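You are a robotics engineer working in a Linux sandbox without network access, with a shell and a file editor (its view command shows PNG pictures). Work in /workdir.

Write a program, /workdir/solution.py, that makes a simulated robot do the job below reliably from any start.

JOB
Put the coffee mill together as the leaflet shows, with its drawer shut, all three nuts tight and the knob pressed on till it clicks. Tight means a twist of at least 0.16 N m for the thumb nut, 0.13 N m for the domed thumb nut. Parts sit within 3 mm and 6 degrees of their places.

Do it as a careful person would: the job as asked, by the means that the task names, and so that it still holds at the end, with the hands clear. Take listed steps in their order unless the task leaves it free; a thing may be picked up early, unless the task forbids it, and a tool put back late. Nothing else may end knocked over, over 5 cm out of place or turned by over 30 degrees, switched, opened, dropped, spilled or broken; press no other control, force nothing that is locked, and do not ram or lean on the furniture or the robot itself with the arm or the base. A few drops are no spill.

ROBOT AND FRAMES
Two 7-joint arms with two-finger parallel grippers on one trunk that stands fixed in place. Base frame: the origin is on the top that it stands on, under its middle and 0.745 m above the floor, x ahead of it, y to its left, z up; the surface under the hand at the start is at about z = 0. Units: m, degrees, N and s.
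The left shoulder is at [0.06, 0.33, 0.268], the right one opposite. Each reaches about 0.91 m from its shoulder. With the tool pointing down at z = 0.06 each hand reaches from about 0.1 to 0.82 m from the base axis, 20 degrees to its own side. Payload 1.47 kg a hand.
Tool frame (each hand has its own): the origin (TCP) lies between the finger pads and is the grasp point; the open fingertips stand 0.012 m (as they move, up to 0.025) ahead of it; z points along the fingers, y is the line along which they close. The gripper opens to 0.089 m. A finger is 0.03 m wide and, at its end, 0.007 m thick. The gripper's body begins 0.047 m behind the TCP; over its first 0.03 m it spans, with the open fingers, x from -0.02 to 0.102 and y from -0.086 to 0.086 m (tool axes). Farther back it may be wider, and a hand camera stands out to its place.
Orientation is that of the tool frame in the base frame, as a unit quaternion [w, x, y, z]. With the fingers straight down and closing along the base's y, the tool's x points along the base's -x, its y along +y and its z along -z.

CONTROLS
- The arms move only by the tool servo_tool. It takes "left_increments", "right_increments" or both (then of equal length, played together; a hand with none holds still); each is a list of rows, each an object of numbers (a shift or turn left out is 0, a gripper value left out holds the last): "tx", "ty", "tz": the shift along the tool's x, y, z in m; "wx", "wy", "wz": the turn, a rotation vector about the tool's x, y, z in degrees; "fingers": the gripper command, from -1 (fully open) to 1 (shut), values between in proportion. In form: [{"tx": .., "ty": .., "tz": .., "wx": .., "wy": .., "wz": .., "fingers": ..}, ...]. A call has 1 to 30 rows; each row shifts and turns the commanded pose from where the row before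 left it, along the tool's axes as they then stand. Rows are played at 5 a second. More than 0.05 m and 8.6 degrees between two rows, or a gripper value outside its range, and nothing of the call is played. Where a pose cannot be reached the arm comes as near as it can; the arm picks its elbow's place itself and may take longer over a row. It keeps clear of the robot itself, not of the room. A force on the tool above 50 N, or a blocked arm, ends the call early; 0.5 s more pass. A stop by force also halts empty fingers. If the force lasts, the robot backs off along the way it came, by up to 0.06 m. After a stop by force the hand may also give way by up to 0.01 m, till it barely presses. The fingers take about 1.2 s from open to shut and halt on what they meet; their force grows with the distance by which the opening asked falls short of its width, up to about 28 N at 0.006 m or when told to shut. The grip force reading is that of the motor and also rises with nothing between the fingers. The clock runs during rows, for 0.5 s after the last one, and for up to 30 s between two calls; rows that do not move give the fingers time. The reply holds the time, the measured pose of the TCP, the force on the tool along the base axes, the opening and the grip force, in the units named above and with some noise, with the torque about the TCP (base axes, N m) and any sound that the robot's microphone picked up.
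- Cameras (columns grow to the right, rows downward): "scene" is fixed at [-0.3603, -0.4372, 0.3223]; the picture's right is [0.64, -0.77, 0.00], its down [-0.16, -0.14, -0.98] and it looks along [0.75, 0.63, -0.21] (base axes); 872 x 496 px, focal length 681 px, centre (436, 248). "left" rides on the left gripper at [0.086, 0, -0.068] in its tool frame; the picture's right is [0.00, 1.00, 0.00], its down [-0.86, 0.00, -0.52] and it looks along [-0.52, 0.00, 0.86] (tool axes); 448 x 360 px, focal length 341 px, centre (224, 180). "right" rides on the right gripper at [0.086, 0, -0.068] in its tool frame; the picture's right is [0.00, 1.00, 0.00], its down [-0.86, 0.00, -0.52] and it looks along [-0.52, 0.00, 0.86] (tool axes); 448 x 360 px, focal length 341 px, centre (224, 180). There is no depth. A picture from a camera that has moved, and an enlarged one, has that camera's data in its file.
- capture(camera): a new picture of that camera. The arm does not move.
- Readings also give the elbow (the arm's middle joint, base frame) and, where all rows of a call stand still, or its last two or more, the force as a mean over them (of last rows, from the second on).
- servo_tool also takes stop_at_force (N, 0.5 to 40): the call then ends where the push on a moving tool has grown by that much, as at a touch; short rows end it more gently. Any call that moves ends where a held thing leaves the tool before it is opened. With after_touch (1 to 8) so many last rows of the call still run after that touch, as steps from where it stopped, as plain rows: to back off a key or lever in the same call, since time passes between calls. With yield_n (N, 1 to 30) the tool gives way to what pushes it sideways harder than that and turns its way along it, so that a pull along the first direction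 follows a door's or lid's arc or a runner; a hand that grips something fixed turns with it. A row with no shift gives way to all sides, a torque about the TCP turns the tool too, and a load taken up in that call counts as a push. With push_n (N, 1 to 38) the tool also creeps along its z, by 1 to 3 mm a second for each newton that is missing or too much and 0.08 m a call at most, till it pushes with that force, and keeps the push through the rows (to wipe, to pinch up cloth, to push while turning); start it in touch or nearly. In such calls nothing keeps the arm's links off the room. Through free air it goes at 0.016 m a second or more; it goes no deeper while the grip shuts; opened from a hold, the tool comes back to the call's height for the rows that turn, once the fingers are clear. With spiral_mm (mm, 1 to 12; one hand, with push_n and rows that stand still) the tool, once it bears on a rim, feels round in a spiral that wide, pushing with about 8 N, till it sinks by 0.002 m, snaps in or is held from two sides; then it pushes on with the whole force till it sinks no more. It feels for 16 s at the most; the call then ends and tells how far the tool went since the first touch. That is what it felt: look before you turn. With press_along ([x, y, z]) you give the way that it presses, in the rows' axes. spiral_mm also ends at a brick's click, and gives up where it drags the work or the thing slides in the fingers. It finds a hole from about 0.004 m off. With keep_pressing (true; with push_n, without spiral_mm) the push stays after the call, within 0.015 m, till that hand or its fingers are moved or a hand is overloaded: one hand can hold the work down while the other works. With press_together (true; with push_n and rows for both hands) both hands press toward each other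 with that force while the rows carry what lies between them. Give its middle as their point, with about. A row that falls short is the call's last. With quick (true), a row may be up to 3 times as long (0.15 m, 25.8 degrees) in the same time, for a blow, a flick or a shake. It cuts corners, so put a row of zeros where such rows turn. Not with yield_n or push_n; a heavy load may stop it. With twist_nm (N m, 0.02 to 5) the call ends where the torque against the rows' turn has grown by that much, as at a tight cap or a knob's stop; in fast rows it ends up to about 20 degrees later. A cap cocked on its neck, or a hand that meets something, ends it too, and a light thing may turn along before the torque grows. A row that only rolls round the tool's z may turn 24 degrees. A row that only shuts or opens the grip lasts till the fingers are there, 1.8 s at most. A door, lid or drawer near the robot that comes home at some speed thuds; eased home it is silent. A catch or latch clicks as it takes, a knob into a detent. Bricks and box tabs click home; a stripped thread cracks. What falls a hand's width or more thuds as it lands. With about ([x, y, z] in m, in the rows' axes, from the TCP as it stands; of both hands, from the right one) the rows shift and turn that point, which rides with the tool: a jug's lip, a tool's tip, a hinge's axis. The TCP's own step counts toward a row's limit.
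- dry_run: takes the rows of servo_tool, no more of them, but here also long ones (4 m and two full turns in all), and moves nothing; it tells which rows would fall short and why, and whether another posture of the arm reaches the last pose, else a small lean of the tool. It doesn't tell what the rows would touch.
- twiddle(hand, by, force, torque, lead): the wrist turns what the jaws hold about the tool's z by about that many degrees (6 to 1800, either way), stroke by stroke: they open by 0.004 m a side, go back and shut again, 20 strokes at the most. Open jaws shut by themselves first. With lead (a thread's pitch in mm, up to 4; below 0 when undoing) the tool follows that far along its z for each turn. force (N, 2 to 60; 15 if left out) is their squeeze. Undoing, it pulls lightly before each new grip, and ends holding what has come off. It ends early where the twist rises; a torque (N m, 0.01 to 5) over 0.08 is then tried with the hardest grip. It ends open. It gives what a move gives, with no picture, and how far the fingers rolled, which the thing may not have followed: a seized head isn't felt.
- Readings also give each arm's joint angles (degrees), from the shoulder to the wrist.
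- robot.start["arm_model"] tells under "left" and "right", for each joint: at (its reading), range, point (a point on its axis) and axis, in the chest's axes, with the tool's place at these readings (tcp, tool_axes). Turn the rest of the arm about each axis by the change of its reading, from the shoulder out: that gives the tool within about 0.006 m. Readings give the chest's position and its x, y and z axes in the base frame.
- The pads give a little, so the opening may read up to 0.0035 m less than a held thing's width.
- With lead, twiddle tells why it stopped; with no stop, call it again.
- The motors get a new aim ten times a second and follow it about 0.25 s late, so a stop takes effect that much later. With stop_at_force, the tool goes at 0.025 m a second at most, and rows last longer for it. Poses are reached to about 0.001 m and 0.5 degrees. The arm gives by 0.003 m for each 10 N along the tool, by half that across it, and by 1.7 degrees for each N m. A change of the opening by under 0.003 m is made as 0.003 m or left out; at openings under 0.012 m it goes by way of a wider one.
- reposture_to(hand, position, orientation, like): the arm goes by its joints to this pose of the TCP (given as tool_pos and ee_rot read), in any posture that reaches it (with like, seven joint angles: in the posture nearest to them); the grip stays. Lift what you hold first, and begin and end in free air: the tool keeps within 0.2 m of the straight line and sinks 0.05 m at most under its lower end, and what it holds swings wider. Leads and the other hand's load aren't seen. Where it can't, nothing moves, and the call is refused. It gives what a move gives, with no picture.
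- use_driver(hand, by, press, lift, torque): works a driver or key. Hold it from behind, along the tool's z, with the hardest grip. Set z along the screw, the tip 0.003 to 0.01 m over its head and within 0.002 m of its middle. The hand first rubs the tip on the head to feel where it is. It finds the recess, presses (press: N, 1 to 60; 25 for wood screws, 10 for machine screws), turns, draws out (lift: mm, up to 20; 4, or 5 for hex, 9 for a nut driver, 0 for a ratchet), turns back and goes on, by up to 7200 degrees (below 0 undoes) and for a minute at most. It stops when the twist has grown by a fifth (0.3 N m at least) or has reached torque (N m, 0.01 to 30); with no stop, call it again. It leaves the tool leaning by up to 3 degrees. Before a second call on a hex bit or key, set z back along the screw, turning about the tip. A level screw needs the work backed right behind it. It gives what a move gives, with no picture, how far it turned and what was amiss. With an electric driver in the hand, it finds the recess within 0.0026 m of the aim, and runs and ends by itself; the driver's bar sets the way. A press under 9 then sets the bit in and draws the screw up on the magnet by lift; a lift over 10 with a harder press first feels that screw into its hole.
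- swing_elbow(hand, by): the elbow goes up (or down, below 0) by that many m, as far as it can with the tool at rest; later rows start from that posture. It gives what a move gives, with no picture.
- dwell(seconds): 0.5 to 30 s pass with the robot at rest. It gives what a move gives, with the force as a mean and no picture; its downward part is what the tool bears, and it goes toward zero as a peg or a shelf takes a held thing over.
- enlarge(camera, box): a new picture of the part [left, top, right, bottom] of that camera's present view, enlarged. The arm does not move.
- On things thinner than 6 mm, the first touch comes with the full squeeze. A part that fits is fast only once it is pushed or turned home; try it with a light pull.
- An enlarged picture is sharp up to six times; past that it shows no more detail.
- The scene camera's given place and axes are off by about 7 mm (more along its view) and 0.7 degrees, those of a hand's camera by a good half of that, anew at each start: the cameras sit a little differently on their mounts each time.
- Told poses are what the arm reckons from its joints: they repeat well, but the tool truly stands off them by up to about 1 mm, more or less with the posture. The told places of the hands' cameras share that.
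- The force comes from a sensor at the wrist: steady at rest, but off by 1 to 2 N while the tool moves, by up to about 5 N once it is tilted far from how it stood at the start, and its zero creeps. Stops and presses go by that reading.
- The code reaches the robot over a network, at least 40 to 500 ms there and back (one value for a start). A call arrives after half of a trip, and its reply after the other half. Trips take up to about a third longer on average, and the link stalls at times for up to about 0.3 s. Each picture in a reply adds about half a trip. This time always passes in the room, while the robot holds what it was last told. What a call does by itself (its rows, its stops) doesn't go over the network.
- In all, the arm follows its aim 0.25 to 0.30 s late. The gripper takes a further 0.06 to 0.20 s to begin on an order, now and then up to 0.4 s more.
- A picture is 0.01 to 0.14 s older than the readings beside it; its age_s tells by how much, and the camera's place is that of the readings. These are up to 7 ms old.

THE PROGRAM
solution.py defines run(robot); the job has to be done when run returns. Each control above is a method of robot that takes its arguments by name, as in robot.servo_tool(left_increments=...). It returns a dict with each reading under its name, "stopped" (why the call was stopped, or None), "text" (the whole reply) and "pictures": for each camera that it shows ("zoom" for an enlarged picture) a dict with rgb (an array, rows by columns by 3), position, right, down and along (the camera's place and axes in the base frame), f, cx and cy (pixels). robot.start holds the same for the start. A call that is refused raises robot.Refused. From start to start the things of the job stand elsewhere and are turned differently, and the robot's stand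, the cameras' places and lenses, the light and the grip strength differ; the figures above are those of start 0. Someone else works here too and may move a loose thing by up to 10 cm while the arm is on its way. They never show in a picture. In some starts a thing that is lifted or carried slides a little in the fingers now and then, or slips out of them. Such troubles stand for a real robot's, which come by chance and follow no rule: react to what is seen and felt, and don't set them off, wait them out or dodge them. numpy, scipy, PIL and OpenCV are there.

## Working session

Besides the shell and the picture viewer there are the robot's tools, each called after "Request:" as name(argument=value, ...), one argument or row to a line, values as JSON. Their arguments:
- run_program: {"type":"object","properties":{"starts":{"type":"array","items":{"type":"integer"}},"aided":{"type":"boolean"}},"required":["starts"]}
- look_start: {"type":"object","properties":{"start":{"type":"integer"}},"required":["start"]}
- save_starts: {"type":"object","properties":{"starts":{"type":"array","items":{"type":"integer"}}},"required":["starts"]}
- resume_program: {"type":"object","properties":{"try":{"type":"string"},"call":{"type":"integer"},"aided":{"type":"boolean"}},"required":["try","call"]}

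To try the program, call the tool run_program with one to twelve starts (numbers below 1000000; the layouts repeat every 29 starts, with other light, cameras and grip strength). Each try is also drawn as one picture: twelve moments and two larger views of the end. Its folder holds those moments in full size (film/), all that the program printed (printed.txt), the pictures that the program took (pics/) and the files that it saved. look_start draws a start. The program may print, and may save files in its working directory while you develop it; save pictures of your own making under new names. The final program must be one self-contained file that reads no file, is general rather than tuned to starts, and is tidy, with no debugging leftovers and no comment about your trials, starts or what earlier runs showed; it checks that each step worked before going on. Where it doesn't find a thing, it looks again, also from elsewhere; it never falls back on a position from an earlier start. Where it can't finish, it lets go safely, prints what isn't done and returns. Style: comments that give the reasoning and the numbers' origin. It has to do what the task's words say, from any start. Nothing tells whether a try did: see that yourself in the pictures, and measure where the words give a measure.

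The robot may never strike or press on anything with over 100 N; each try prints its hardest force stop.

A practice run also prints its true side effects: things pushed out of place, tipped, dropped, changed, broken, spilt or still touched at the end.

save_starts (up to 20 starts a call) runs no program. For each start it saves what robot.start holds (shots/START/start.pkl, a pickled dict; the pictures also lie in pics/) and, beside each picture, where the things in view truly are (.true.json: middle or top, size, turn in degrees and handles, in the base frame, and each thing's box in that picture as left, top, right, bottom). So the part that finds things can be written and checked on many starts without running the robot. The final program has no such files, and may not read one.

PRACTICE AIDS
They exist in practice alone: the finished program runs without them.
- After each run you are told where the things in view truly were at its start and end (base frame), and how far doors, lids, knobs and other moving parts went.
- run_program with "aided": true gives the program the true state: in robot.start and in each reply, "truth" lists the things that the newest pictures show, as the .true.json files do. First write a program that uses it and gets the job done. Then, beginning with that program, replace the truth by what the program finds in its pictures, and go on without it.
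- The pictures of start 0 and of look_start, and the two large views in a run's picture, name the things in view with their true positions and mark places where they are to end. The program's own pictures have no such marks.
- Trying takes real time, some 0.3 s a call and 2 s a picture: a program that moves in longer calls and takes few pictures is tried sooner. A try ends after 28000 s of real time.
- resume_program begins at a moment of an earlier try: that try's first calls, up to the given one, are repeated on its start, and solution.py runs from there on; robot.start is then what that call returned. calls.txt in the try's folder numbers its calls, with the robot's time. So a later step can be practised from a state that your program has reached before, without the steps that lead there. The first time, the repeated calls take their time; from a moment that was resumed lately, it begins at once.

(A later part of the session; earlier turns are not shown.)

```bash
cd /workdir && cat src/h_job.py && cat dev/build.py && cat dev/full.py
```

```text
# ---------------------------------------------------------------------------------------------
# The job.
# ---------------------------------------------------------------------------------------------
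CRANK_HEADING = -90.0  # in the mill's frame: along the bridge, to the right as seen from the drawer
TRIES = 20             # for each part; setting it down to take it anew counts as one
SNUG = 0.05            # N m: clear of a free thread's drag, and under the 0.08 from which twiddle grips hard
TIGHT = {NUT: 0.22, DOME: 0.19}  # N m: 0.06 over what is asked, for the sensor's drift
PITCH = 1.0            # of all three threads


class Job(Bench):
    def __init__(self, robot):
        super().__init__(robot)
        (self.drawer, self.spindle, _, self.hopper, self.bridge, *self.nuts, _, _, _,
         self.crank, self.dome, self.knob) = self.scene.parts
        self.finishes = {DRAWER: self.shut_drawer, NUT: self.tighten_nuts, DOME: self.tighten_dome, KNOB: self.press_knob}

    def in_mill(self, part):
        return inv(self.scene.case.pose) @ part.pose

    def squared(self, part):
        """The mill's axes at the origin of a round part, in that part's frame."""
        return turn(-rotvec(self.in_mill(part)))

    def crank_at(self, to):
        """The crank's pose when it lies level on the spindle with that heading in the mill's frame."""
        return self.spindle.pose @ self.squared(self.spindle) @ shift(z=89.6) @ turn(Z, to)

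    def seat_for(self, part):
        """The heights follow from the parts' sizes.  Each way begins clear above all that the part goes over."""
        case, shape = self.scene.case, part.shape
        taken = [other.due for other in self.scene.mill[1:] if other.shape is shape]

        def lowered(base, places, high, low, rim, **more):
            return Seat(base, places, [(0, 0, high + 25), (0, 0, high), (0, 0, low)], rim, **more)

        if shape is DRAWER:
            # It is let go a third of the way in, where the slot holds it and the hand is still clear of the case.
            way = [(-40, 0, 40), (-40, 0, 20), (-40, 0, 1.2), (0, 0, 1.2)]
            return Seat(case, [shift(-CASE_HALF - 61.5, 0, PLINTH_TOP)], way)
        if shape is SPINDLE:
            return lowered(case, any_way_round(shift(z=52.6)), 45, 17, 13.7)
        if shape is RING:
            return lowered(case, any_way_round(shift(z=66.3)), 108, 28, 13.7)
        if shape is HOPPER:
            return lowered(case, any_way_round(shift(z=CASE_TOP)), 95, 18, 14.3)
        if shape is BRIDGE:
            # It follows the hopper as far as its holes allow, which leaves both lids the same room.
            over = shift(np.clip(self.in_mill(self.hopper)[0, 3], -0.5, 0.5), 0, 122)
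            return lowered(case, [over @ turn(Z, spin) for spin in (0, 180)], 55, 23, 20)
        if shape is NUT:
            posts = [y for y in (-POST_Y, POST_Y) if not any(y * due[1, 3] > 0 for due in taken)]
            return lowered(case, [place for y in posts for place in any_way_round(shift(0, y, 130))], 38, 10, 6, rest=6.0)
        if shape is LID:
            # It has about 0.8 mm of play toward the bridge and as much in the hopper's rim, so it goes midway.
            # Tipped by 10 degrees, round side first, it has 1.3 mm more on the side of the rim.
            sides = [spin for spin in (0, 180) if not any(turn(Z, spin)[0, 0] * due[0, 0] > 0 for due in taken)]
            bridge = self.in_mill(self.bridge)
            midway = self.squared(self.hopper) @ shift((bridge - self.in_mill(self.hopper))[0, 3] / 2, 0, 34.8)
            places = [midway @ turn(Z, wrap(heading(bridge[:, 0]), 180) + spin) for spin in sides]
            lean = shift(0.7) @ spun(np.eye(4), (43, 0, 7.2), 10 * Y)
            return lowered(self.hopper, places, 42, 13, 6.5, beyond=0.0, lean=lean, beside=[self.bridge])
        if shape is WHEEL:
            return lowered(self.spindle, any_way_round(shift(z=77.4)), 50, 38, 12.4)
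        if shape is CRANK:
            # A loose crank sags, unless it lies along the bridge, where a thumb nut bears it.
            to = min((CRANK_HEADING, -CRANK_HEADING), key=lambda to: self.holder_for(to)[0] + 4 * (to != CRANK_HEADING))
            return lowered(self.spindle, [inv(self.spindle.pose) @ self.crank_at(to)], 38, 26, 11.7)
        if shape is DOME:
            return lowered(self.spindle, any_way_round(shift(z=101.2)), 28, 10, 5, rest=5.8)
        return lowered(self.crank, any_way_round(shift(CRANK_ARM, 0, 11)), 36, 15, 10.5, rest=1.5)

    # ---- bringing a part to its seat ----

    def keep_off(self):
        """Nothing is set down where the drawer has yet to pass."""
        if self.drawer.due is not None:
            return []
        seat = self.seat_for(self.drawer)
        return [(DRAWER, seat.pose(0, step)) for step in seat.way]

    def carry(self, part, seat, plan):
        hand = plan.hand
        if not hand.part:
            self.pick(part, plan)
        try:
            self.hover(hand, seat, plan.index)
        except Setback:
            part.failures.append((hand, (seat.pose(plan.index) if hand.part else plan.start) @ plan.grip))
            raise
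        if seat.beside:
            seat.places = self.seat_for(part).places
        (self.slide_in if part is self.drawer and seat.base in self.scene.mill else self.lower)(hand, seat, plan.index)
        self.let_go(hand)
        part.failures = []
        if seat.base not in self.scene.mill:
            self.look_again(part)

    def bring(self, part):
        """Puts the part on the mill, or else does what makes that possible next time."""
        if part is self.crank and part.middle[2] < CASE_TOP and not any(hand.part for hand in self.hands):
            self.set_square()
        seat, planner = self.seat_for(part), self.planner(part)
        plan = planner.plan(seat)
        # An awkward grip, or one that keeps failing, is worse than setting the part down to take it anew.
        limit = plan.cost - 2 if plan and len(part.failures) < 3 else COSTLIEST
        if limit > 4 and not self.in_the_way(part, seat):
            aside, moving = self.resting_plan(planner, self.keep_off(), limit, seat)
            if moving:
                trace("setting down", aside.pose(moving.index)[:3, 3], tilt_of(aside.pose(moving.index)), plan and plan.cost)
                return self.carry(part, aside, moving)
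        if not plan:
            return self.make_room(part, seat)
        trace("to seat", part.name, round(plan.cost, 1), "tilt", round(angle((seat.pose(plan.index) @ plan.grip)[:3, 2], -Z)))
        for hand in self.hands:
            hand.heard = ""
        self.carry(part, seat, plan)
        part.due = inv(self.scene.case.pose) @ seat.base.pose @ seat.places[plan.index]
        if part in (self.hopper, self.bridge):
            self.centre(part, plan.hand)

    def centre(self, part, hand):
        """The nuts will clamp the hopper and the bridge, and a lid has under 2 mm of play between the two.

        So if either is off, the fingers that have just let it go come back and shut a little aside.
        """
        tool, opening = hand.pose @ shift(z=STAND_OFF), hand.opening
        for _ in range(3):
            pictures = self.look_at_mill(hand, apply(self.hopper.pose, 42 * Z), 75)
            for thing in dict.fromkeys((self.hopper, part)):
                sure, pose = self.measure(thing, pictures, (2, 2, 1, 0.01, 0.01, 2))
                if sure < 0.5:
                    return
                thing.pose = pose
            off = self.in_mill(part)[0, 3] - (part is self.bridge) * self.in_mill(self.hopper)[0, 3]
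            trace("centring", part.name, round(sure, 2), off, self.in_mill(part)[:3, 3], self.in_mill(self.hopper)[:3, 3], show=(pictures, [(part.shape, part.pose)]))
            if abs(off) < 0.45:
                return
            tool = shift(-off * self.scene.case.pose[:3, 0]) @ tool
            hand.move(tool @ shift(z=-STAND_OFF))
            hand.feel(tool, 5.0, 5.0)
            hand.align(tool, 0.2)
            hand.open_to(0)
            hand.open_to(opening)
            hand.move(tool @ shift(z=-STAND_OFF), step=12.0)

    def loose(self, but):
        return [part for part in self.scene.parts if part.pose is not None and part.due is None and part is not but]

    def in_the_way(self, part, seat):
        sweep = seat.sweep(0, part.shape.skin[:700], 8) + 50 * Z
        return [other for other in self.loose(part) if gap(sweep, [(other.shape, shift(z=50) @ other.pose)]) < 18]

    def make_room(self, part, seat):
        """Sets aside what lies in the way to the seat or close by the part, or else pushes the part into the open."""
        def neighbours(nearest, farthest):
            loose = [(norm(o.middle - part.middle) - o.shape.radius - part.shape.radius, i, o) for i, o in enumerate(self.loose(part))]
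            return [other for far, _, other in sorted(loose) if nearest <= far < farthest]

        held = [hand.part for hand in self.hands if hand.part]
        for other in held or self.in_the_way(part, seat) + neighbours(-np.inf, 30) + [None] + neighbours(30, 90):
            if other:
                keep_off = self.keep_off() + [(part.shape, part.pose)] * (other is not part)
                aside, moving = self.resting_plan(self.planner(other), keep_off)
                if moving:
                    trace("making room", other.name, aside.pose(moving.index)[:3, 3])
                    return self.carry(other, aside, moving)
            if not held and other not in neighbours(-np.inf, 90) and self.nudge(other or part):
                return None
        if not held:
            part.lose()
        raise Setback(f"no way was found to handle the {part.name}")

    def pushes(self, part):
        """Shifts along the table that would bring the part into the open, the best first."""
        solids, body = self.scene.solids(part), apply(part.pose, part.shape.skin[:700])
        solids += self.keep_off() if part is not self.drawer else []
        room, options = min(0.0, gap(body + 1.5 * Z, solids)), []
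        for bearing, far in itertools.product(range(0, 360, 15), (45, 75)):
            by = far * turn(Z, bearing)[:3, 0]
            end = part.middle + by
            # It may roll on a little, so there has to be bare wood ahead of it.
            if on_map(self.scene.bare, np.array([end, end + 30 * unit(by)])).all():
                if all(gap(body + 1.5 * Z + t * by, solids) > room - 1 for t in np.linspace(0, 1, 12)):
                    tools = [shift(end) @ turn(Z, spin) @ DOWN for spin in (0, 90, 180, 270)]
                    strain = min(hand.strain(tool) for hand in self.hands for tool in tools)
                    ring = end + (part.shape.radius + 5) * np.array([pose[:3, 0] for pose in any_way_round(np.eye(4))])
                    crowded = np.mean([gap(point[None] + 50 * Z, [(s, shift(z=50) @ p) for s, p in solids]) < 12 for point in ring])
                    cloth = max((on_map(heap.shape.inside, end) for heap in self.scene.heaps), default=-np.inf)
                    cost = min(strain, 4) + 10 * crowded + far / 100 + max(0, cloth + part.shape.radius + 45) / 10
                    options.append((cost, bearing, by))
        return [by for cost, _, by in sorted(options, key=lambda option: option[:2]) if cost < 6]

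    def nudge(self, part):
        """Pushes a part that can't be gripped where it lies with the shut fingers.  Tells whether there was a way."""
        if part.middle[2] > CASE_TOP:
            return False
        body, floor = apply(part.pose, part.shape.skin), lowest(part.shape, part.pose)
        for by in self.pushes(part)[:20]:
            frame, ways = shift(part.middle) @ turn(Z, heading(by)), []
            ahead = apply(inv(frame), body)
            for lean, aside, spin, height in itertools.product((0, -20, 20), (0, -20, 20, -40, 40), range(0, 360, 90), (0.3, 0.9)):
                tool = turn(X, aside) @ turn(Y, lean) @ turn(Z, spin) @ DOWN @ shift(z=-tip_ahead(0))
                # The tips are below the part's middle, and start 5 mm behind all of it that lies in their lane.
                tool = shift(z=(floor - part.middle[2]) * (1 - height) - apply(tool, hull(0))[:, 2].min()) @ tool
                points = apply(tool, hull(0))
                x, y, _ = points[points[:, 2] < ahead[:, 2].max() + 3].T
                lane = ahead[(y.min() - 4 < ahead[:, 1]) & (ahead[:, 1] < y.max() + 4)]
                tool = frame @ shift(lane[:, 0].min(initial=0) - x.max() - 5) @ tool
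                ways.append([shift(z=STAND_OFF) @ tool, tool, shift(by + 5 * unit(by)) @ tool])
            cost, hand, way = self.best_way(ways, 0, [part])
            trace("nudge", part.name, by, cost, hand and angle(way[1][:3, 2], -Z))
            if cost < 5:
                hand, way = self.begin([way], 0, [part], None)
                if not hand.feel(way[1], 5.0, 5.0):
                    hand.feel(way[2], 8.0, 4.0)
                part.pose = shift((hand.pose - way[1])[:3, 3] * [1, 1, 0]) @ part.pose
                hand.move(shift(z=STAND_OFF) @ hand.pose, step=12.0)
                hand.open_to(FULL_OPEN)
                self.look_again(part)
                return True
        return False

    def slide_in(self, hand, seat, index):
        """The drawer has 1.5 mm of headroom, so its height is found by setting its end on the plinth."""
        before, inward = seat.pose(index, seat.way[2]) @ inv(hand.hold), seat.base.pose[:3, 0]
        hand.align(shift(z=5) @ before)
        hand.feel(shift(z=-5) @ before, 2.5, 1.0)
        trace("plinth", (hand.pose - before)[:3, 3], hand.read("wrist_force"))
        start = shift(z=hand.pose[2, 3] + 1.0 - before[2, 3]) @ before
        end = shift(-seat.way[2][0, 3] * inward) @ start
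        hand.align(start)
        hand.feel(end, 4.0)
        trace("slid", (hand.pose - end)[:3, 3], hand.read("wrist_force"))
        if (end - hand.pose)[:3, 3] @ inward > 8:
            hand.part.failures.append((hand, end))
            hand.doubt = True
            hand.move(start, 5.0)
            raise Setback("the drawer doesn't go in")
        hand.feel(shift(z=-4) @ hand.pose, 2.5, 1.0)

    def measure_square(self):
        """How far the spindle has to be turned for its square to lie along the bridge."""
        spindle, blockers = self.spindle, self.scene.blockers(self.spindle)
        pictures = self.look_closer(apply(spindle.pose, SQUARE.middle), 14, blockers)
        poses = [fit(SQUARE, spindle.pose @ turn(Z, spin), pictures, (2, 1.2, 0.8, 0.5, 0.3, 0.2), (2, 2, 2, 0.1, 0.1, 20), blockers)
                 for spin in range(0, 90, 10)]
        sure, pose = max(((agreement(SQUARE, pose, pictures, blockers, 0.2), pose) for pose in poses), key=lambda f: f[0])
        trace("square", (pose - spindle.pose)[:3, 3], [(round(heading(p[:, 0]) % 90), round(agreement(SQUARE, p, pictures, blockers, 0.2), 2)) for p in poses], show=(pictures, [(SQUARE, pose)]))
        if sure < 0.4:
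            self.look_at_mill(self.hand_for(spindle.middle), spindle.middle, 60)
< truncated lines 252-333 >
...ds)
        pictures, = self.look_sideways(hand, [(nut.middle, 22)])
        sure, pose = self.measure(nut, pictures, (3, 3, 3, 4, 4, 0.01))
        trace("before turning", round(sure, 2), (inv(self.scene.case.pose @ nut.due) @ pose)[:3, 3], round(tilt_of(pose), 1), show=(pictures, [(nut.shape, pose)]))
        if sure < 0.4 or norm((pose - nut.pose)[:2, 3]) > 3 or tilt_of(pose) > 12:
            hand.move(hand.pose @ shift(z=-20))
            self.inspect(nut)
            raise Setback(f"the {nut.name} isn't where it was")
        tool = shift(apply(pose, nut.shape.middle) - nut.middle) @ way[1]
        nut.pose = pose
        hand.move(tool @ shift(z=-STAND_OFF), step=15.0)
        hand.feel(tool, 5.0, 5.0)
        turns = (self.in_mill(nut) - nut.due)[2, 3] / PITCH + (2.5 if torque > SNUG else -0.6)
        sunk, stopped = 0.0, ""
        while turns > 0.1 and "torque asked" not in stopped:
            # The hand drifts by a few tenths of a mm in each turn, so it is set right after every second one.
            hand.align(shift(z=-sunk) @ tool @ turn(Z, rotvec(inv(tool) @ hand.pose)[2]))
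            reply = hand.call("twiddle", hand=hand.name, by=360.0 * min(turns, 2), lead=PITCH, torque=torque)
            stopped, sunk = reply["stopped"] or "", (tool - hand.pose)[2, 3]
            turns -= 1 if stopped else 2
            trace("twiddle", reply["stopped"], (hand.pose - tool)[:3, 3], round(hand.roll(hand.pose)), hand.opening, hand.read("wrist_force"), [l for l in reply["text"].split("truth")[0].split("\n") if l.startswith(("fingers", "strokes", "sound"))], truth_of(nut.name))
        nut.pose = shift(z=-min(sunk, (self.in_mill(nut) - nut.due)[2, 3])) @ nut.pose
        hand.move(hand.pose @ shift(z=-STAND_OFF), step=12.0)
        if torque > SNUG and "torque asked" not in stopped:
            raise Setback(f"the {nut.name} didn't get tight")
        return hand

    def tighten_nuts(self, nut):
        """A nut that is tightened alone tips the bridge up, so the first is only run down till the second is tight."""
        first, second = self.nuts
        if nut is first:
            return self.screw_down(nut, SNUG)
        self.screw_down(second, TIGHT[NUT])
        self.inspect(first, self.screw_down(first, TIGHT[NUT]))
        return self.screw_down(second, TIGHT[NUT])  # the first may have taken some of its load

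    def measure_crank(self):
        """The heading of the crank on the mill.  It may have been turned any way."""
        blockers = self.scene.blockers(self.crank, self.knob if self.knob.due is not None else None)
        pictures = self.look_closer(self.crank_at(0)[:3, 3], 92, [])
        self.measure_case(pictures, self.crank, self.knob)
        poses = sorted((self.crank_at(to) for to in range(0, 360, 3)),
                       key=lambda pose: -scan(CRANK, pose, np.zeros((1, 3)), pictures, 2.0, blockers)[0])
        sure, pose = settle(CRANK, poses[:4], pictures, blockers, (3, 3, 3, 4, 4, 6))
        trace("crank", round(sure, 2), heading((inv(self.scene.case.pose) @ pose)[:, 0]), tilt_of(pose), truth_of("crank"), show=(pictures, [(CRANK, pose)]))
        if sure < 0.35:
            raise Setback("the crank wasn't made out")
        self.crank.pose = pose
        if self.knob.due is not None:
            self.knob.pose = pose @ shift(CRANK_ARM, 0, 11)
        return heading(self.in_mill(self.crank)[:, 0])

    def point_crank(self):
        """Turns the crank to its heading with the fingers loosely astride its arm."""
        for _ in range(4):
            by = wrap(CRANK_HEADING - self.measure_crank())
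            if abs(by) < 2.5:
                return
            ways = []
            for spin, total in itertools.product((0, 180), (by, by - np.copysign(360, by))):
                # The fingers have 1.2 mm of play each side, which is 1.2 degrees at their outer edges.
                arc = np.linspace(0, total + np.copysign(1.2, total), int(abs(total) / 8) + 2)
                fork = shift(41, 0, 4.5) @ turn(Z, spin) @ DOWN @ shift(z=-tip_ahead(14))
                tools = [self.crank_at(CRANK_HEADING - by + t) @ fork for t in arc]
                ways.append([tools[0] @ shift(z=-STAND_OFF), *tools])
            hand, way = self.begin(ways, 20, [self.crank, self.knob])
            hand.align(way[0])
            hand.feel(way[1], 5.0, 5.0)
            hand.open_to(14)
            hand.servo(rows_along([hand.pose, *way[1:]]) + [{}, {}], stop_at_force=8.0)
            hand.open_to(20)
            hand.move(hand.pose @ shift(z=-STAND_OFF), step=12.0)
        raise Setback("the crank doesn't stay as it is turned")

    def holder_for(self, to):
        """The cost, the hand, its way and its opening for stopping the crank when that has this heading.

        The fingers stand astride the crank's end or, shut, in its way.  They lean far over, so that
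        the other hand has room to turn.
        """
        dome = Thing("", DOME, self.crank_at(to) @ shift(z=11), self.dome.sites)
        turning, options = self.turning_ways(dome), [(np.inf, None, None, 0)]
        swept = [(PALM, way[1]) for way in turning[::2]]
        for hand in self.hands:
            strain, turner, way = self.best_way(turning, 34, [self.dome, self.crank], [self.other(hand)])
            if not turner:
                continue
            other_arm = turner.joints.bones(turner.plain_posture(way[0]))
            for bearings, depth, opening in (((0, -15, 15), 9, 18.5), ((-90, -70, -110), -10, 0)):
                tools = [self.crank_at(to) @ shift(CRANK_ARM, 0, 7) @ turn(Z, bearing) @ turn(Y, lean) @ turn(Z, spin) @ DOWN
                         @ shift(z=depth - tip_ahead(opening)) for bearing in bearings for lean in (55, 66, 78) for spin in (0, 180)]
                ways = [[tool @ shift(z=-30), tool] for tool in tools if hand.keeps_from(tool, other_arm)]
                cost, _, way = self.best_way(ways, opening, [self.crank], [hand], swept)
                options.append((strain + cost, hand, way, opening))
        return min(options, key=lambda option: option[0])

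    def tighten_dome(self, dome):
        """The spindle would turn along with the nut, so the other hand stops the crank."""
        cost, holder, way, opening = self.holder_for(self.measure_crank())
        if cost == np.inf:
            raise Setback("no hand can hold the crank")
        trace("holding", cost, holder.name, opening)
        self.park(self.other(holder))
        holder.open_to(opening and opening + 7)
        self.travel(holder, way[0])
        try:
            holder.align(way[0])
            holder.feel(way[1], 5.0, 5.0)
            holder.open_to(opening)
            hand = self.screw_down(dome, TIGHT[DOME], [self.other(holder)])
        finally:
            holder.open_to(opening and opening + 7)
            holder.move(holder.pose @ shift(z=-50), step=12.0)
            self.park(holder)
        return hand

    def press_knob(self, knob):
        """Presses with the shut fingers, harder and harder, till it clicks."""
        def clicked():
            return any(sound in hand.heard for hand in self.hands for sound in ("snap", "click"))

        top = shift(knob.pose[:3, 3]) @ shift(z=KNOB.high[2]) @ DOWN @ shift(z=PAD_END - tip_ahead(0))
        hand, (_, end) = self.begin([[tool @ shift(z=-15), tool @ shift(z=4)] for tool in any_way_round(top)], 0, [knob])
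        hand.feel(end, 3.0, 2.0)
        trace("on knob", (hand.pose - top)[:3, 3], truth_of("knob"))
        for force in (14.0, 26.0, 38.0):
            hand.servo([{}] * 10, push_n=force)
            trace("pressed", force, (hand.pose - top)[:3, 3], hand.read("wrist_force"), [h.heard for h in self.hands], truth_of("knob"))
            if clicked():
                break
        # The arm gives under the push, so the first 10 mm or so of the way back only ease that.
        hand.servo(rows_along(between(hand.pose, hand.pose @ shift(z=-STAND_OFF - 10), 6.0)) + [{}, {}])
        hand.open_to(FULL_OPEN)
        self.measure_crank()
        if not clicked():
            self.inspect(knob)
            raise Setback("the knob didn't click")

    # ---- checking ----

    def misfit(self, part):
        """How far the part is from its place: the shift of its middle in the mill's frame, and the angle."""
        pose, due, middle = self.in_mill(part), part.due, part.shape.middle
        if part in (self.crank, self.knob):
            due = turn(Z, heading(apply(pose, middle)) - heading(apply(due, middle))) @ due
        return apply(pose, middle) - apply(due, middle), apart(pose, due)[1] if part.shape.period else tilt_of(pose)

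    def inspect(self, part, hand=None):
        """Makes sure by pictures that the part sits in its place.  Before it is taken off, a second look is taken."""
        scene, shape = self.scene, part.shape
        for near in ([True] if hand else []) + [False]:
            point = apply(part.pose, (-10, 0, 25)) if part is self.drawer and not near else part.middle
            if near:
                pictures = self.look_at_mill(hand, point, shape.radius + 10)
            else:
                shots = [(point, shape.radius + 14), (point, 130)]
                pictures, wide = self.look_twice(hand or self.hand_for(point), shots, scene.blockers(part))
                self.measure_case(wide)
            due = scene.case.pose @ part.due
            found = [self.measure(part, pictures, (3, 3, 3, 4, 4, 4), start) for start in (part.pose, due)]
            if not near and max(sure for sure, _ in found) < scene.SURE and part is not self.drawer:
                heights = lowest(shape, due) + np.array([-4, 24])  # it may hang askew on a rim
                found.append(recognise(shape, point[:2], pictures, (0, 30), scene.blockers(part), heights))
            sure, pose = max(found, key=lambda f: f[0])
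            part.pose = pose if sure > 0.4 else part.pose
            off, turned = self.misfit(part)
            trace("inspect", part.name, [round(f[0], 2) for f in found], off, round(turned, 1), truth_of(part.name), show=(pictures, [(shape, pose)]))
            # A crank sags by up to 6 degrees till its nut is tight.
            sag = part is self.crank and not self.dome.done
            if sure > 0.4 and norm(off) < 2.5 + 1.5 * sag and turned < 4.5 + 3.5 * sag:
                return
        if sure <= 0.4:
            part.lose()
        elif shape not in self.finishes or norm(off[1:] if part is self.drawer else off[:2]) > 3:
            part.due = None
        raise Setback(f"the {part.name} doesn't sit right")

    def fit_part(self, part):
        """One try at a step of the leaflet.  Tells whether it is done."""
        for other in self.scene.parts:
            # Whatever has gone astray may lie in the way.
            if other.pose is None and other.missed_at is not None and other is not part:
                point, other.missed_at = other.missed_at, None
                self.look_for(other, point)
        if part.pose is None:
            self.look_for(part, self.scene.case.middle if part.missed_at is None else part.missed_at)
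        if part.due is None:
            self.bring(part)
        if part.due is None:
            return False
        hand = min(self.hands, key=lambda hand: norm(hand.pose[:3, 3] - part.middle))
        self.inspect(part, self.finishes[part.shape](part) if part.shape in self.finishes else hand)
        if part in (self.dome, self.knob):
            self.point_crank()
        return True

    def assemble(self):
        """Takes the steps in order.  If a part has come off again, it goes back to that step."""
        tries, doubt = collections.Counter(), None
        while todo := [part for part in self.scene.parts if not part.done]:
            part = todo[0]
            tries[part] += 1
            if tries[part] > TRIES:
                return
            try:
                if doubt is not None:
                    point, doubt = doubt, None
                    self.take_stock(point)
                part.done = self.fit_part(part)
                checkpoint(self, part)
            except (Setback, self.hands[0].robot.Refused) as setback:
                print(f"Trying again, as {setback}.")
                tries[part] += 4 * isinstance(setback, Lost)
                doubt = setback.point if isinstance(setback, Obstructed) else None
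            for part in self.scene.parts:
                part.done &= part.due is not None

    def stand_clear(self):
        """Sets down what is still held, and takes both hands out of the way."""
        for hand in sorted(self.hands, key=lambda hand: hand.pose[2, 3], reverse=True):
            for step in (self.set_aside, self.put_down, self.park):
                with contextlib.suppress(Setback, hand.robot.Refused):
                    if hand.part or step == self.park:
                        step(hand)

    def set_aside(self, hand):
        aside, moving = self.resting_plan(self.planner(hand.part), [])
        if moving:
            self.carry(hand.part, aside, moving)

    def put_down(self, hand):
        hand.feel(shift(z=-lowest(hand.part.shape, hand.part.pose) - 3) @ hand.pose, 4.0, 5.0)
        self.let_go(hand)


def run(robot):
    job = Job(robot)
    for _ in range(3):
        try:
            job.get_bearings()
        except (Setback, robot.Refused) as setback:
            print(f"Looking again, as {setback}.")
        else:
            checkpoint(job, None)
            job.assemble()
            break
    job.stand_clear()
    left = [part.name for part in job.scene.parts if not part.done]
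    print("Not fitted: " + ", ".join(left) + "." if left else "The mill is put together.")
"""concatenates src into one file, without dev hooks"""
import glob,ast,sys,re
out=[]
for f in sorted(glob.glob('/workdir/src/*.py')):
    s=open(f).read(); lines=s.split('\n'); drop=set()
    for node in ast.walk(ast.parse(s)):
        if isinstance(node,ast.Expr) and isinstance(node.value,ast.Call) and getattr(node.value.func,'id','') in('trace','checkpoint'):
            drop|=set(range(node.lineno-1,node.end_lineno))
    out.append('\n'.join(l for i,l in enumerate(lines) if i not in drop).strip('\n'))
s='\n\n\n'.join(out)+'\n'; ast.parse(s)
open(sys.argv[1] if len(sys.argv)>1 else '/workdir/solution.py','w').write(s); print(len(s.split('\n')),'lines')
import os; os.environ['OMP_NUM_THREADS']=os.environ['OPENBLAS_NUM_THREADS']='1'
import sys,json; sys.path.insert(0,'/workdir/dev')
import dv
dv.cv2.setNumThreads(1)
def run(robot):
    cfg=json.load(open('/workdir/dev/cfg.json')); start=os.getcwd().split('start')[-1]
    dv._T.update({**cfg['all'],**cfg.get(start,{})})
    if dv._T.get('doubt'):
        hs=dv.Bench.has_slid; dv.Bench.has_slid=lambda b,h:hs(b,h) or not h.doubt
    try: dv.run(dv.Counted(robot))
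    except dv.Abort as e: print('ABORT',e)
    print('real',round(dv.time.time()-dv._T['t0']),'cpu',round(dv.time.process_time()))
```

```bash
cd /workdir && cat src/a_geom.py src/b_parts.py
```

```text
import bisect
import collections
import contextlib
import functools
import heapq
import itertools

import cv2
import numpy as np
from scipy import ndimage
from scipy.spatial import ConvexHull, KDTree
from scipy.spatial.transform import Rotation

# ---------------------------------------------------------------------------------------------
# Poses are 4 x 4 matrices.  Lengths are in mm and angles in degrees, except in calls to the robot.
# ---------------------------------------------------------------------------------------------
X, Y, Z = np.eye(3)
norm = np.linalg.norm


def unit(v):
    return v / np.maximum(norm(v, axis=-1, keepdims=True), 1e-9)


def shift(x=0.0, y=0.0, z=0.0):
    pose = np.eye(4)
    pose[:3, 3] = (x, y, z) if np.isscalar(x) else x
    return pose


def turn(axis, degrees=1.0):
    pose = np.eye(4)
    pose[:3, :3] = Rotation.from_rotvec(np.asarray(axis, float) * degrees, degrees=True).as_matrix()
    return pose


def inv(pose):
    return np.linalg.inv(pose)


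def apply(pose, points):
    return np.asarray(points, float) @ pose[:3, :3].T + pose[:3, 3]


def rotvec(pose):
    return Rotation.from_matrix(pose[:3, :3]).as_rotvec(degrees=True)


def angle(a, b):
    return float(np.degrees(np.arccos(np.clip(unit(a) @ unit(b), -1, 1))))


def heading(v):
    return float(np.degrees(np.arctan2(v[1], v[0])))


def wrap(degrees, period=360.0):
    return (degrees + period / 2) % period - period / 2


def spun(pose, about, by):
    """The pose turned by the rotation vector `by` (base axes) round the point `about`."""
    return shift(about) @ turn(by) @ shift(-np.asarray(about)) @ pose


def swing(a, b):
    """The rotation vector of the shortest turn from direction a to direction b."""
    axis = np.cross(a, b)
    return (unit(axis) if norm(axis) > 1e-6 else unit(np.cross(a, [0.6, 0.8, 0.1]))) * angle(a, b)


def lattice(step, *spans):
    """Shifts on a grid; each span is (from, to) along x, y and z."""
    return np.stack(np.meshgrid(*(np.arange(a, b + 0.01, step) for a, b in spans)), -1).reshape(-1, 3)


# ---------------------------------------------------------------------------------------------
# Shapes: turned and extruded pieces.  A shape knows its edges (for finding it in pictures) and
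# the distance from any point to it (for what hides what, and for keeping clear).
# ---------------------------------------------------------------------------------------------
def polygon_distance(corners, u, v):
    """Signed distance from the points (u, v) to a polygon, below 0 inside."""
    square, inside = np.full(u.shape, np.inf), np.zeros(u.shape, bool)
    for a, b in zip(corners, np.roll(corners, -1, 0)):
        (du, dv), pu, pv = b - a, u - a[0], v - a[1]
        t = np.clip((pu * du + pv * dv) / (du * du + dv * dv), 0, 1)
        square = np.minimum(square, (pu - t * du) ** 2 + (pv - t * dv) ** 2)
        if dv:
            inside ^= ((a[1] > v) != (b[1] > v)) & (pu < pv * du / dv)
    return np.where(inside, -1, 1) * np.sqrt(square)


class Piece:
    """A polygon that is turned round z (given as r, z) or drawn out along z (given as x, y)."""

    def __init__(self, corners, heights=None, at=np.eye(4), hole=False, stuff=""):
        corners = np.array(corners, float)
        u, v = corners.T
        self.corners = corners if u @ np.roll(v, -1) > v @ np.roll(u, -1) else corners[::-1]
        self.heights, self.at, self.hole, self.stuff = heights, at, hole, stuff

    def distance(self, points):
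        x, y, z = apply(inv(self.at), points).T
        if self.heights is None:
            # The side that lies on the axis is no surface, so it is moved out of the way.
            corners = self.corners - np.outer(self.corners[:, 0] == 0, [50, 0])
            return polygon_distance(corners, np.hypot(x, y), z)
        across = polygon_distance(self.corners, x, y)
        along = np.maximum(self.heights[0] - z, z - self.heights[1])
        outside = np.hypot(np.maximum(across, 0), np.maximum(along, 0))
        return outside + np.minimum(np.maximum(across, along), 0)

    def lines(self):
        """The mesh's lines, each as: start, end and the normals of the two faces that meet there."""
        a, b = self.corners, np.roll(self.corners, -1, 0)
        out = unit((b - a)[:, ::-1] * [1, -1])
        lines = []
        for p, q, n, before in zip(a, b, out, np.roll(out, 1, 0)):
            if self.heights is not None:
                low, high = self.heights
                side = [*n, 0]
                lines += [([*p, low], [*q, low], side, -Z), ([*p, high], [*q, high], side, Z),
                          ([*p, low], [*p, high], side, [*before, 0])]
                continue
            step = np.pi / 24
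            for t in np.arange(48) * step:
                def at(rz, dt):
                    return [rz[0] * np.cos(t + dt * step), rz[0] * np.sin(t + dt * step), rz[1]]
                if p[0] > 0:
                    lines.append((at(p, 0), at(p, 1), at(n, 0.5), at(before, 0.5)))
                if abs(n[0]) > 0.05 and p[0] + q[0] > 0:
                    lines.append((at(p, 0), at(q, 0), at(n, 0.5), at(n, -0.5)))
        lines = np.array(lines, float) @ self.at[:3, :3].T
        lines[:, :2] += self.at[:3, 3]
        lines[:, 2:] *= -1 if self.hole else 1
        return lines


def lathe(*profile, **more):
    return Piece(profile, **more)


def rod(radius, low, high, **more):
    return lathe((0, low), (radius, low), (radius, high), (0, high), **more)


def box(x0, x1, y0, y1, z0, z1, **more):
    return Piece([(x0, y0), (x1, y0), (x1, y1), (x0, y1)], (z0, z1), **more)


class Shape:
    MARGIN = 8.0

    def __init__(self, *pieces, cell=0.5, period=360):
        """`period` is the turn round z after which it looks the same again, or 0 for a round shape."""
        self.pieces, self.cell, self.period = pieces, cell, period
        lines = np.concatenate([piece.lines() for piece in pieces])
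        length = norm(lines[:, 1] - lines[:, 0], axis=1)
        count = np.ceil(length / (2.5 * cell)).astype(int)
        share = np.concatenate([(np.arange(n) + 0.5) / n for n in count])[:, None]
        start, end, first, second = np.repeat(lines, count, 0).transpose(1, 0, 2)
        points = start + share * (end - start)
        outward = unit(first + second)
        # Lines that are buried in another piece, or where two pieces lie flush, are no edges.
        keep = (self.exact(points + 0.3 * outward) > 0.05) & (np.abs(self.exact(points)) < 0.25)
        keep &= np.minimum(self.exact(points + 0.3 * first), self.exact(points + 0.3 * second)) > -0.25
        self.points, self.along, self.outward = points[keep], unit(end - start)[keep], outward[keep]
        self.first, self.second = first[keep], second[keep]
        self.length = np.repeat(length / count, count)[keep]
        self.crease = (self.first * self.second).sum(1) < 0.8
        self.low, self.high = self.points.min(0), self.points.max(0)
        self.middle, self.radius = (self.low + self.high) / 2, norm(self.high - self.low) / 2
        self.field = None
        self.skin, self.facing, self.stuff = self.surface(max(2.5, 3 * cell))

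    def surface(self, spacing):
        """Evenly spread points on the faces, with their normals and what they are made of."""
        axes = [np.linspace(a, b, int((b - a) / spacing) + 2) for a, b in zip(self.low - 0.1, self.high + 0.1)]
        points = np.stack(np.meshgrid(*axes), -1).reshape(-1, 3)
        points = points[np.abs(self.exact(points)) < 0.55 * spacing]
        points = np.random.default_rng(0).permutation(points)  # so that any part of the list is a fair sample
        for _ in range(2):
            d = self.exact(points)
            normals = unit(np.stack([self.exact(points + 0.05 * e) - d for e in (X, Y, Z)], 1))
            points = points - d[:, None] * normals
        solid = [piece for piece in self.pieces if not piece.hole]
        nearest = np.argmin([piece.distance(points) for piece in solid], axis=0)
        return points, normals, np.array([piece.stuff for piece in solid])[nearest]

    def exact(self, points):
        distance = np.full(len(points), np.inf)
        for piece in self.pieces:
            d = piece.distance(points)
            distance = np.maximum(distance, -d) if piece.hole else np.minimum(distance, d)
        return distance

    def distance(self, points):
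        """As exact(), but read from a table that is made at the first use."""
        origin = self.low - self.MARGIN
        if self.field is None:
            xs, ys, zs = (np.arange(a, b + self.MARGIN, self.cell) for a, b in zip(origin, self.high))
            plane = np.stack(np.meshgrid(0, ys, zs, indexing="ij"), -1).reshape(-1, 3)
            slices = [self.exact(plane + x * X).astype(np.float32) for x in xs]
            self.field = np.reshape(slices, (len(xs), len(ys), len(zs)))
        index = np.rint((points - origin) / self.cell).astype(int)
        held = np.clip(index, 0, np.array(self.field.shape) - 1)
        beyond = np.sqrt(((index - held) ** 2).sum(-1)) * self.cell
        return self.field[held[..., 0], held[..., 1], held[..., 2]] + beyond

    def hides(self, points, eye):
        """Which points (in the shape's frame) are hidden from the eye by this shape."""
        ray = unit(eye - points)
        nearest = ((self.middle - points) * ray).sum(1)
        todo = np.flatnonzero(norm(points + nearest[:, None] * ray - self.middle, axis=1) < self.radius)
        depth = np.maximum(nearest - self.radius, self.cell)
        hidden = np.zeros(len(points), bool)
        while len(todo):
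            d = self.distance(points[todo] + depth[todo, None] * ray[todo])
            hidden[todo] = d < -0.3 * self.cell
            depth[todo] += np.maximum(d, 2 * self.cell)
            todo = todo[~hidden[todo] & (depth[todo] < nearest[todo] + self.radius)]
        return hidden

    def edges(self, eye, most):
        """Evenly spread points (as indices) on the outlines and creases that the eye sees."""
        ray = eye - self.points
        a, b = (ray * self.first).sum(1) > 0, (ray * self.second).sum(1) > 0
        index = np.flatnonzero((a != b) | (self.crease & a))
        seen = norm(np.cross(unit(ray[index]), self.along[index]), axis=1) * self.length[index]
        run = np.cumsum(seen)
        index = np.unique(index[np.searchsorted(run, (np.arange(most) + 0.5) / most * run[-1])])
        return index[~self.hides(self.points[index] + 0.6 * self.cell * self.outward[index], eye)]


class Vast(Shape):
    distance = Shape.exact  # too large for a table of distances


def gap(points, solids, most=20.0):
    """How far the points keep from the table and from the solids (shape, pose), up to `most`."""
    least = min(most, points[:, 2].min())
    low, high = points.min(0), points.max(0)
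    for shape, pose in solids:
        middle = apply(pose, shape.middle)
        if least < 0 or norm(middle - np.clip(middle, low, high)) > shape.radius + least:
            continue
        local = (points - pose[:3, 3]) @ pose[:3, :3]
        local = local[(np.abs(local - shape.middle) < shape.high - shape.middle + least).all(1)]
        if len(local):
            rough = shape.distance(local)
            if rough.min() < least + shape.cell:
                least = min(least, shape.exact(local[np.argsort(rough)[:60]]).min())
    return least


def gap_bounds(poses, points, solids, most=5.0):
    """For each pose, a distance that gap() can't exceed.  This is quick with few points."""
    poses = np.array(poses)
    points = points @ poses[:, :3, :3].transpose(0, 2, 1) + poses[:, None, :3, 3]
    least, low, high = np.minimum(points[..., 2].min(1), most), points.min(1), points.max(1)
    for shape, pose in solids:
        middle = apply(pose, shape.middle)
        near = np.flatnonzero((norm(middle - np.clip(middle, low, high), axis=1) < shape.radius + most) & (least > 0))
        local = (points[near] - pose[:3, 3]) @ pose[:3, :3]
        which, index = np.nonzero((np.abs(local - shape.middle) < shape.high - shape.middle + most).all(-1))
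        np.minimum.at(least, near[which], shape.distance(local[which, index]) + 0.5 * shape.cell)
    return least
# ---------------------------------------------------------------------------------------------
# The kit, measured on enlarged pictures.  Each part has its origin under it, on the axis of the
# mill, and stands as it will in the mill, whose x points from the drawer to the back.
# ---------------------------------------------------------------------------------------------
POST_Y, POST_TOP = 55.0, 142.0
CASE_HALF, CASE_TOP, PLINTH_TOP = 64.0, 80.0, 12.0
CRANK_ARM = 80.0
BOARD_TOP = 10.0


def segment(radius, chord):
    t = np.linspace(-1, 1, 28) * np.arccos(chord / radius)
    return radius * np.c_[np.cos(t), np.sin(t)]


def rounded(half, low, high, radius):
    t = np.radians([0, 30, 60, 90, 90, 120, 150, 180, 180, 210, 240, 270, 270, 300, 330, 360])
    middles = [(half - radius, high - radius), (radius - half, high - radius),
               (radius - half, low + radius), (half - radius, low + radius)]
    return np.repeat(middles, 4, 0) + radius * np.c_[np.cos(t), np.sin(t)]


def pin(radius, low, high, **more):
    return lathe((0, low), (radius, low), (radius, high - 1), (radius - 1, high), (0, high), **more)


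# The plinth's edges are rounded by 3 mm; the box that has the same outline from above is a little smaller.
CASE = Shape(
    box(-89.6, 73.6, -73.6, 73.6, 1.4, 10.6, stuff="grey"),
    box(-63.7, 63.7, -63.7, 63.7, PLINTH_TOP, 79.7, stuff="brown"), box(-63.8, 32, -30.3, 30.3, 11.9, 47.7, hole=True),
    lathe((0, 79.8), (25, 79.8), (23.4, 78.3), (23.4, 66.3), (5.6, 66.3), (4, 65), (4, 58), (0, 58), hole=True),
    *(pin(2.9, 79.7, POST_TOP, at=shift(y=y), stuff="grey") for y in (-POST_Y, POST_Y)), cell=1.5)
DRAWER = Shape(
    box(0, 93.3, -28, 28, 0, 34.2, stuff="wood"), box(0, 89.1, -24, 24, 4.4, 34.25, hole=True),
    box(0, 93.35, -24, 24, 31.1, 34.25, hole=True), box(-6.3, 0, -33.8, 33.8, 0.4, 38.5, stuff="brown"),
    lathe((0, 0), (4, 0), (4, 8.8), (7, 8.8), (8, 9.8), (8, 16), (6.5, 17.5), (0, 17.5),
          at=shift(-6.3, 0, 21.4) @ turn(Y, -90), stuff="brass"), cell=1.0)
SQUARE = Shape(box(-3.3, 3.3, -3.3, 3.3, 89.8, 101.3, stuff="grey"), pin(2.5, 101.3, 112, stuff="grey"), cell=0.25)
SPINDLE = Shape(
    lathe((0, 0), (3, 0), (4, 1), (4, 13.7), (15.5, 13.7), (15.5, 17.5), (7.7, 37.5), (4.9, 37.5), (4.9, 89.8),
          (0, 89.8), stuff="grey"), *SQUARE.pieces, period=0)
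RING = Shape(lathe((19.4, 0), (22, 0), (23, 1), (23, 27), (22, 28), (19.4, 28), stuff="grey"), period=0)
HOPPER = Shape(lathe((23.6, 0), (27, 0), (27, 14), (46, 30.7), (46, 42), (43.5, 42), (43.5, 32.6), (23.6, 14.7),
                     stuff="copper"), cell=0.8, period=0)
BRIDGE = Shape(box(-11, 11, -67, 67, 0, 7.8, stuff="grey"), rod(5.6, -0.05, 7.85, hole=True),
               *(rod(3.7, -0.05, 7.85, hole=True, at=shift(y=y)) for y in (-POST_Y, POST_Y)), period=180)
NUT = Shape(lathe((4.1, 0), (6.8, 0), (6.8, 4), (11.4, 4), (11.4, 14), (4.1, 14), (3.2, 13.1), (3.2, 0.9),
                  stuff="brass"), cell=0.4, period=0)
LID = Shape(
    Piece(segment(46.7, 11.9), (7.2, 10.5), stuff="brown"), Piece(segment(41.6, 12.6), (0, 7.2), stuff="wood"),
    lathe((0, 10.5), (4.9, 10.5), (4.9, 14.8), (5.9, 14.8), (6.9, 15.8), (6.9, 25), (6.3, 26.4), (4.9, 27), (0, 27),
          at=shift(26.7), stuff="brass"))
WHEEL = Shape(lathe((6.4, 0), (16.4, 0), (16.4, 11.8), (6.4, 11.8), (5.5, 10.9), (5.5, 0.9), stuff="grey"), cell=0.4, period=0)
CRANK = Shape(
    rod(11, 0, 11, stuff="red"), box(0, CRANK_ARM, -5.8, 5.8, 3.8, 10.9, stuff="red"),
    rod(8, 0, 11, at=shift(CRANK_ARM), stuff="red"), pin(2.9, 11, 23, at=shift(CRANK_ARM), stuff="grey"),
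    box(-3.9, 3.9, -3.9, 3.9, -0.05, 11.05, hole=True))
DOME = Shape(lathe((3.5, 0), (10.4, 0), (10.4, 12), (9, 12), (8, 16), (4.9, 19.5), (0, 20.8), (0, 12), (2.7, 12),
                   (2.7, 0.8), stuff="grey"), cell=0.4, period=0)
KNOB = Shape(lathe((4.4, 0), (7.5, 0), (7.5, 2.9), (13, 14), (13.6, 19.7), (13.3, 28), (10.8, 33), (5.3, 35.5),
                   (0, 36), (0, 13), (3.3, 13), (3.3, 1), stuff="ebony"), cell=0.4, period=0)

# What stands round about: two boards that the parts come on, one with a holder and one with two
# battens, and the leaflet, which leans back.
BOARD = Shape(box(-135, 135, -120, 120, 0, BOARD_TOP, stuff="wood"), cell=2.0)
HOLDER = Shape(lathe((4.5, 10), (19.8, 10), (19.8, 26), (4.5, 26), at=shift(75, -65), stuff="wood"))
BATTENS = Shape(*(box(10, 50, y - 4, y + 4, 10, 18, stuff="wood") for y in (-30, 30)))
LEAFLET = Shape(box(0, 3, -210, 210, 3, 300, at=turn(Y, 27.3), stuff="grey"), cell=3.0)
WALL = Vast(box(0, 90, -1500, 1500, 0, 900), cell=30.0)
LEAFLET_DEPTH = 190.0  # from its foot to the end of its strut, which stands at the wall

# ---------------------------------------------------------------------------------------------
# The hand, in the tool frame: the sizes given with the robot, and the rest from pictures that
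# one hand took of the other.  A finger has its origin at the middle of its pad's tip.
# ---------------------------------------------------------------------------------------------
FULL_OPEN = 88.8
CAMERA = shift(86.6, 0, -68.2) @ turn(Y, -31.14) @ turn(Z, 90)
EDGEWISE = turn(X, 90) @ turn(Y, 90)  # for outlines given as (y, z) and drawn out along x
FLATWISE = turn(X, 90)                # for outlines given as (x, z) and drawn out along y
PAD_END = 2.2                         # the rubber ends that far short of the nominal fingertip
BACKING = box(-8.3, 8.3, 7, 13.9, -44, -12.7)
TIP = Shape(Piece(rounded(14.9, -39.6, -PAD_END, 2.8), (-2, -0.15), at=FLATWISE),
            Piece(rounded(16.3, -41, -2.1, 1.5), (-7, -2), at=FLATWISE), BACKING, cell=0.6)
FINGER = Shape(
    Piece(rounded(16, -41, 0, 2), (-7, 0), at=FLATWISE), BACKING, box(-13, 13, 4, 17, -58, -39),
    Piece([(8, -44), (14, -38), (32, -56), (50, -60), (50, -80), (8, -80)], (-8, 8), at=EDGEWISE), cell=1.0)
PALM = Shape(
    Piece([(-20, -46), (26, -46), (37, -150), (-37, -150)], (-52, 52), at=FLATWISE),
    box(-54, -28, -22, 22, -119, -79), box(68, 106, -14, 14, -94, -60),
    Piece([(30, -130), (30, -112), (75, -80), (85, -92)], (-7, 7), at=FLATWISE),
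    rod(50, -290, -150), cell=3.0)


def tip_ahead(opening):
    """The fingers hang on links of 55 mm, so their tips come forward as they shut (12 to 25 mm)."""
    return 12.0 + np.sqrt(55.0 ** 2 - (opening / 2 - 9) ** 2) - 42.05


def fingers(tool, opening):
    return [(FINGER, tool @ turn(Z, side) @ shift(0, opening / 2, tip_ahead(opening))) for side in (0, 180)]


@functools.lru_cache(maxsize=64)
def hull(opening):
    """Points on the hand.  The palm is known less well than the fingers, so it is taken 3 mm larger."""
    finger = np.vstack([FINGER.points[::2], FINGER.skin[::3]])
    front = lattice(4, (-18, 24), (-50, 50), (-43, -43))  # so dense that the spindle can't pass between
    palm = np.vstack([front, PALM.skin + 3 * PALM.facing, PALM.points[::2] + 3 * PALM.outward[::2]])
    return np.vstack([palm, *(apply(pose, finger) for _, pose in fingers(np.eye(4), opening))])


@functools.lru_cache(maxsize=64)
def sketch(opening):
    """A few of the hand's points: its outermost ones and a sample of the rest."""
    points = hull(opening)
    return np.vstack([points[ConvexHull(points).vertices[::2]], points[::25]])


# The robot's own foot plate, mast and arm bases.
FOOT = Shape(box(-60, 100, -45, 45, 0, 100), rod(40, 0, 420), cell=4.0)
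ARM_BASE = Shape(rod(66, 0, 330), cell=4.0)
```

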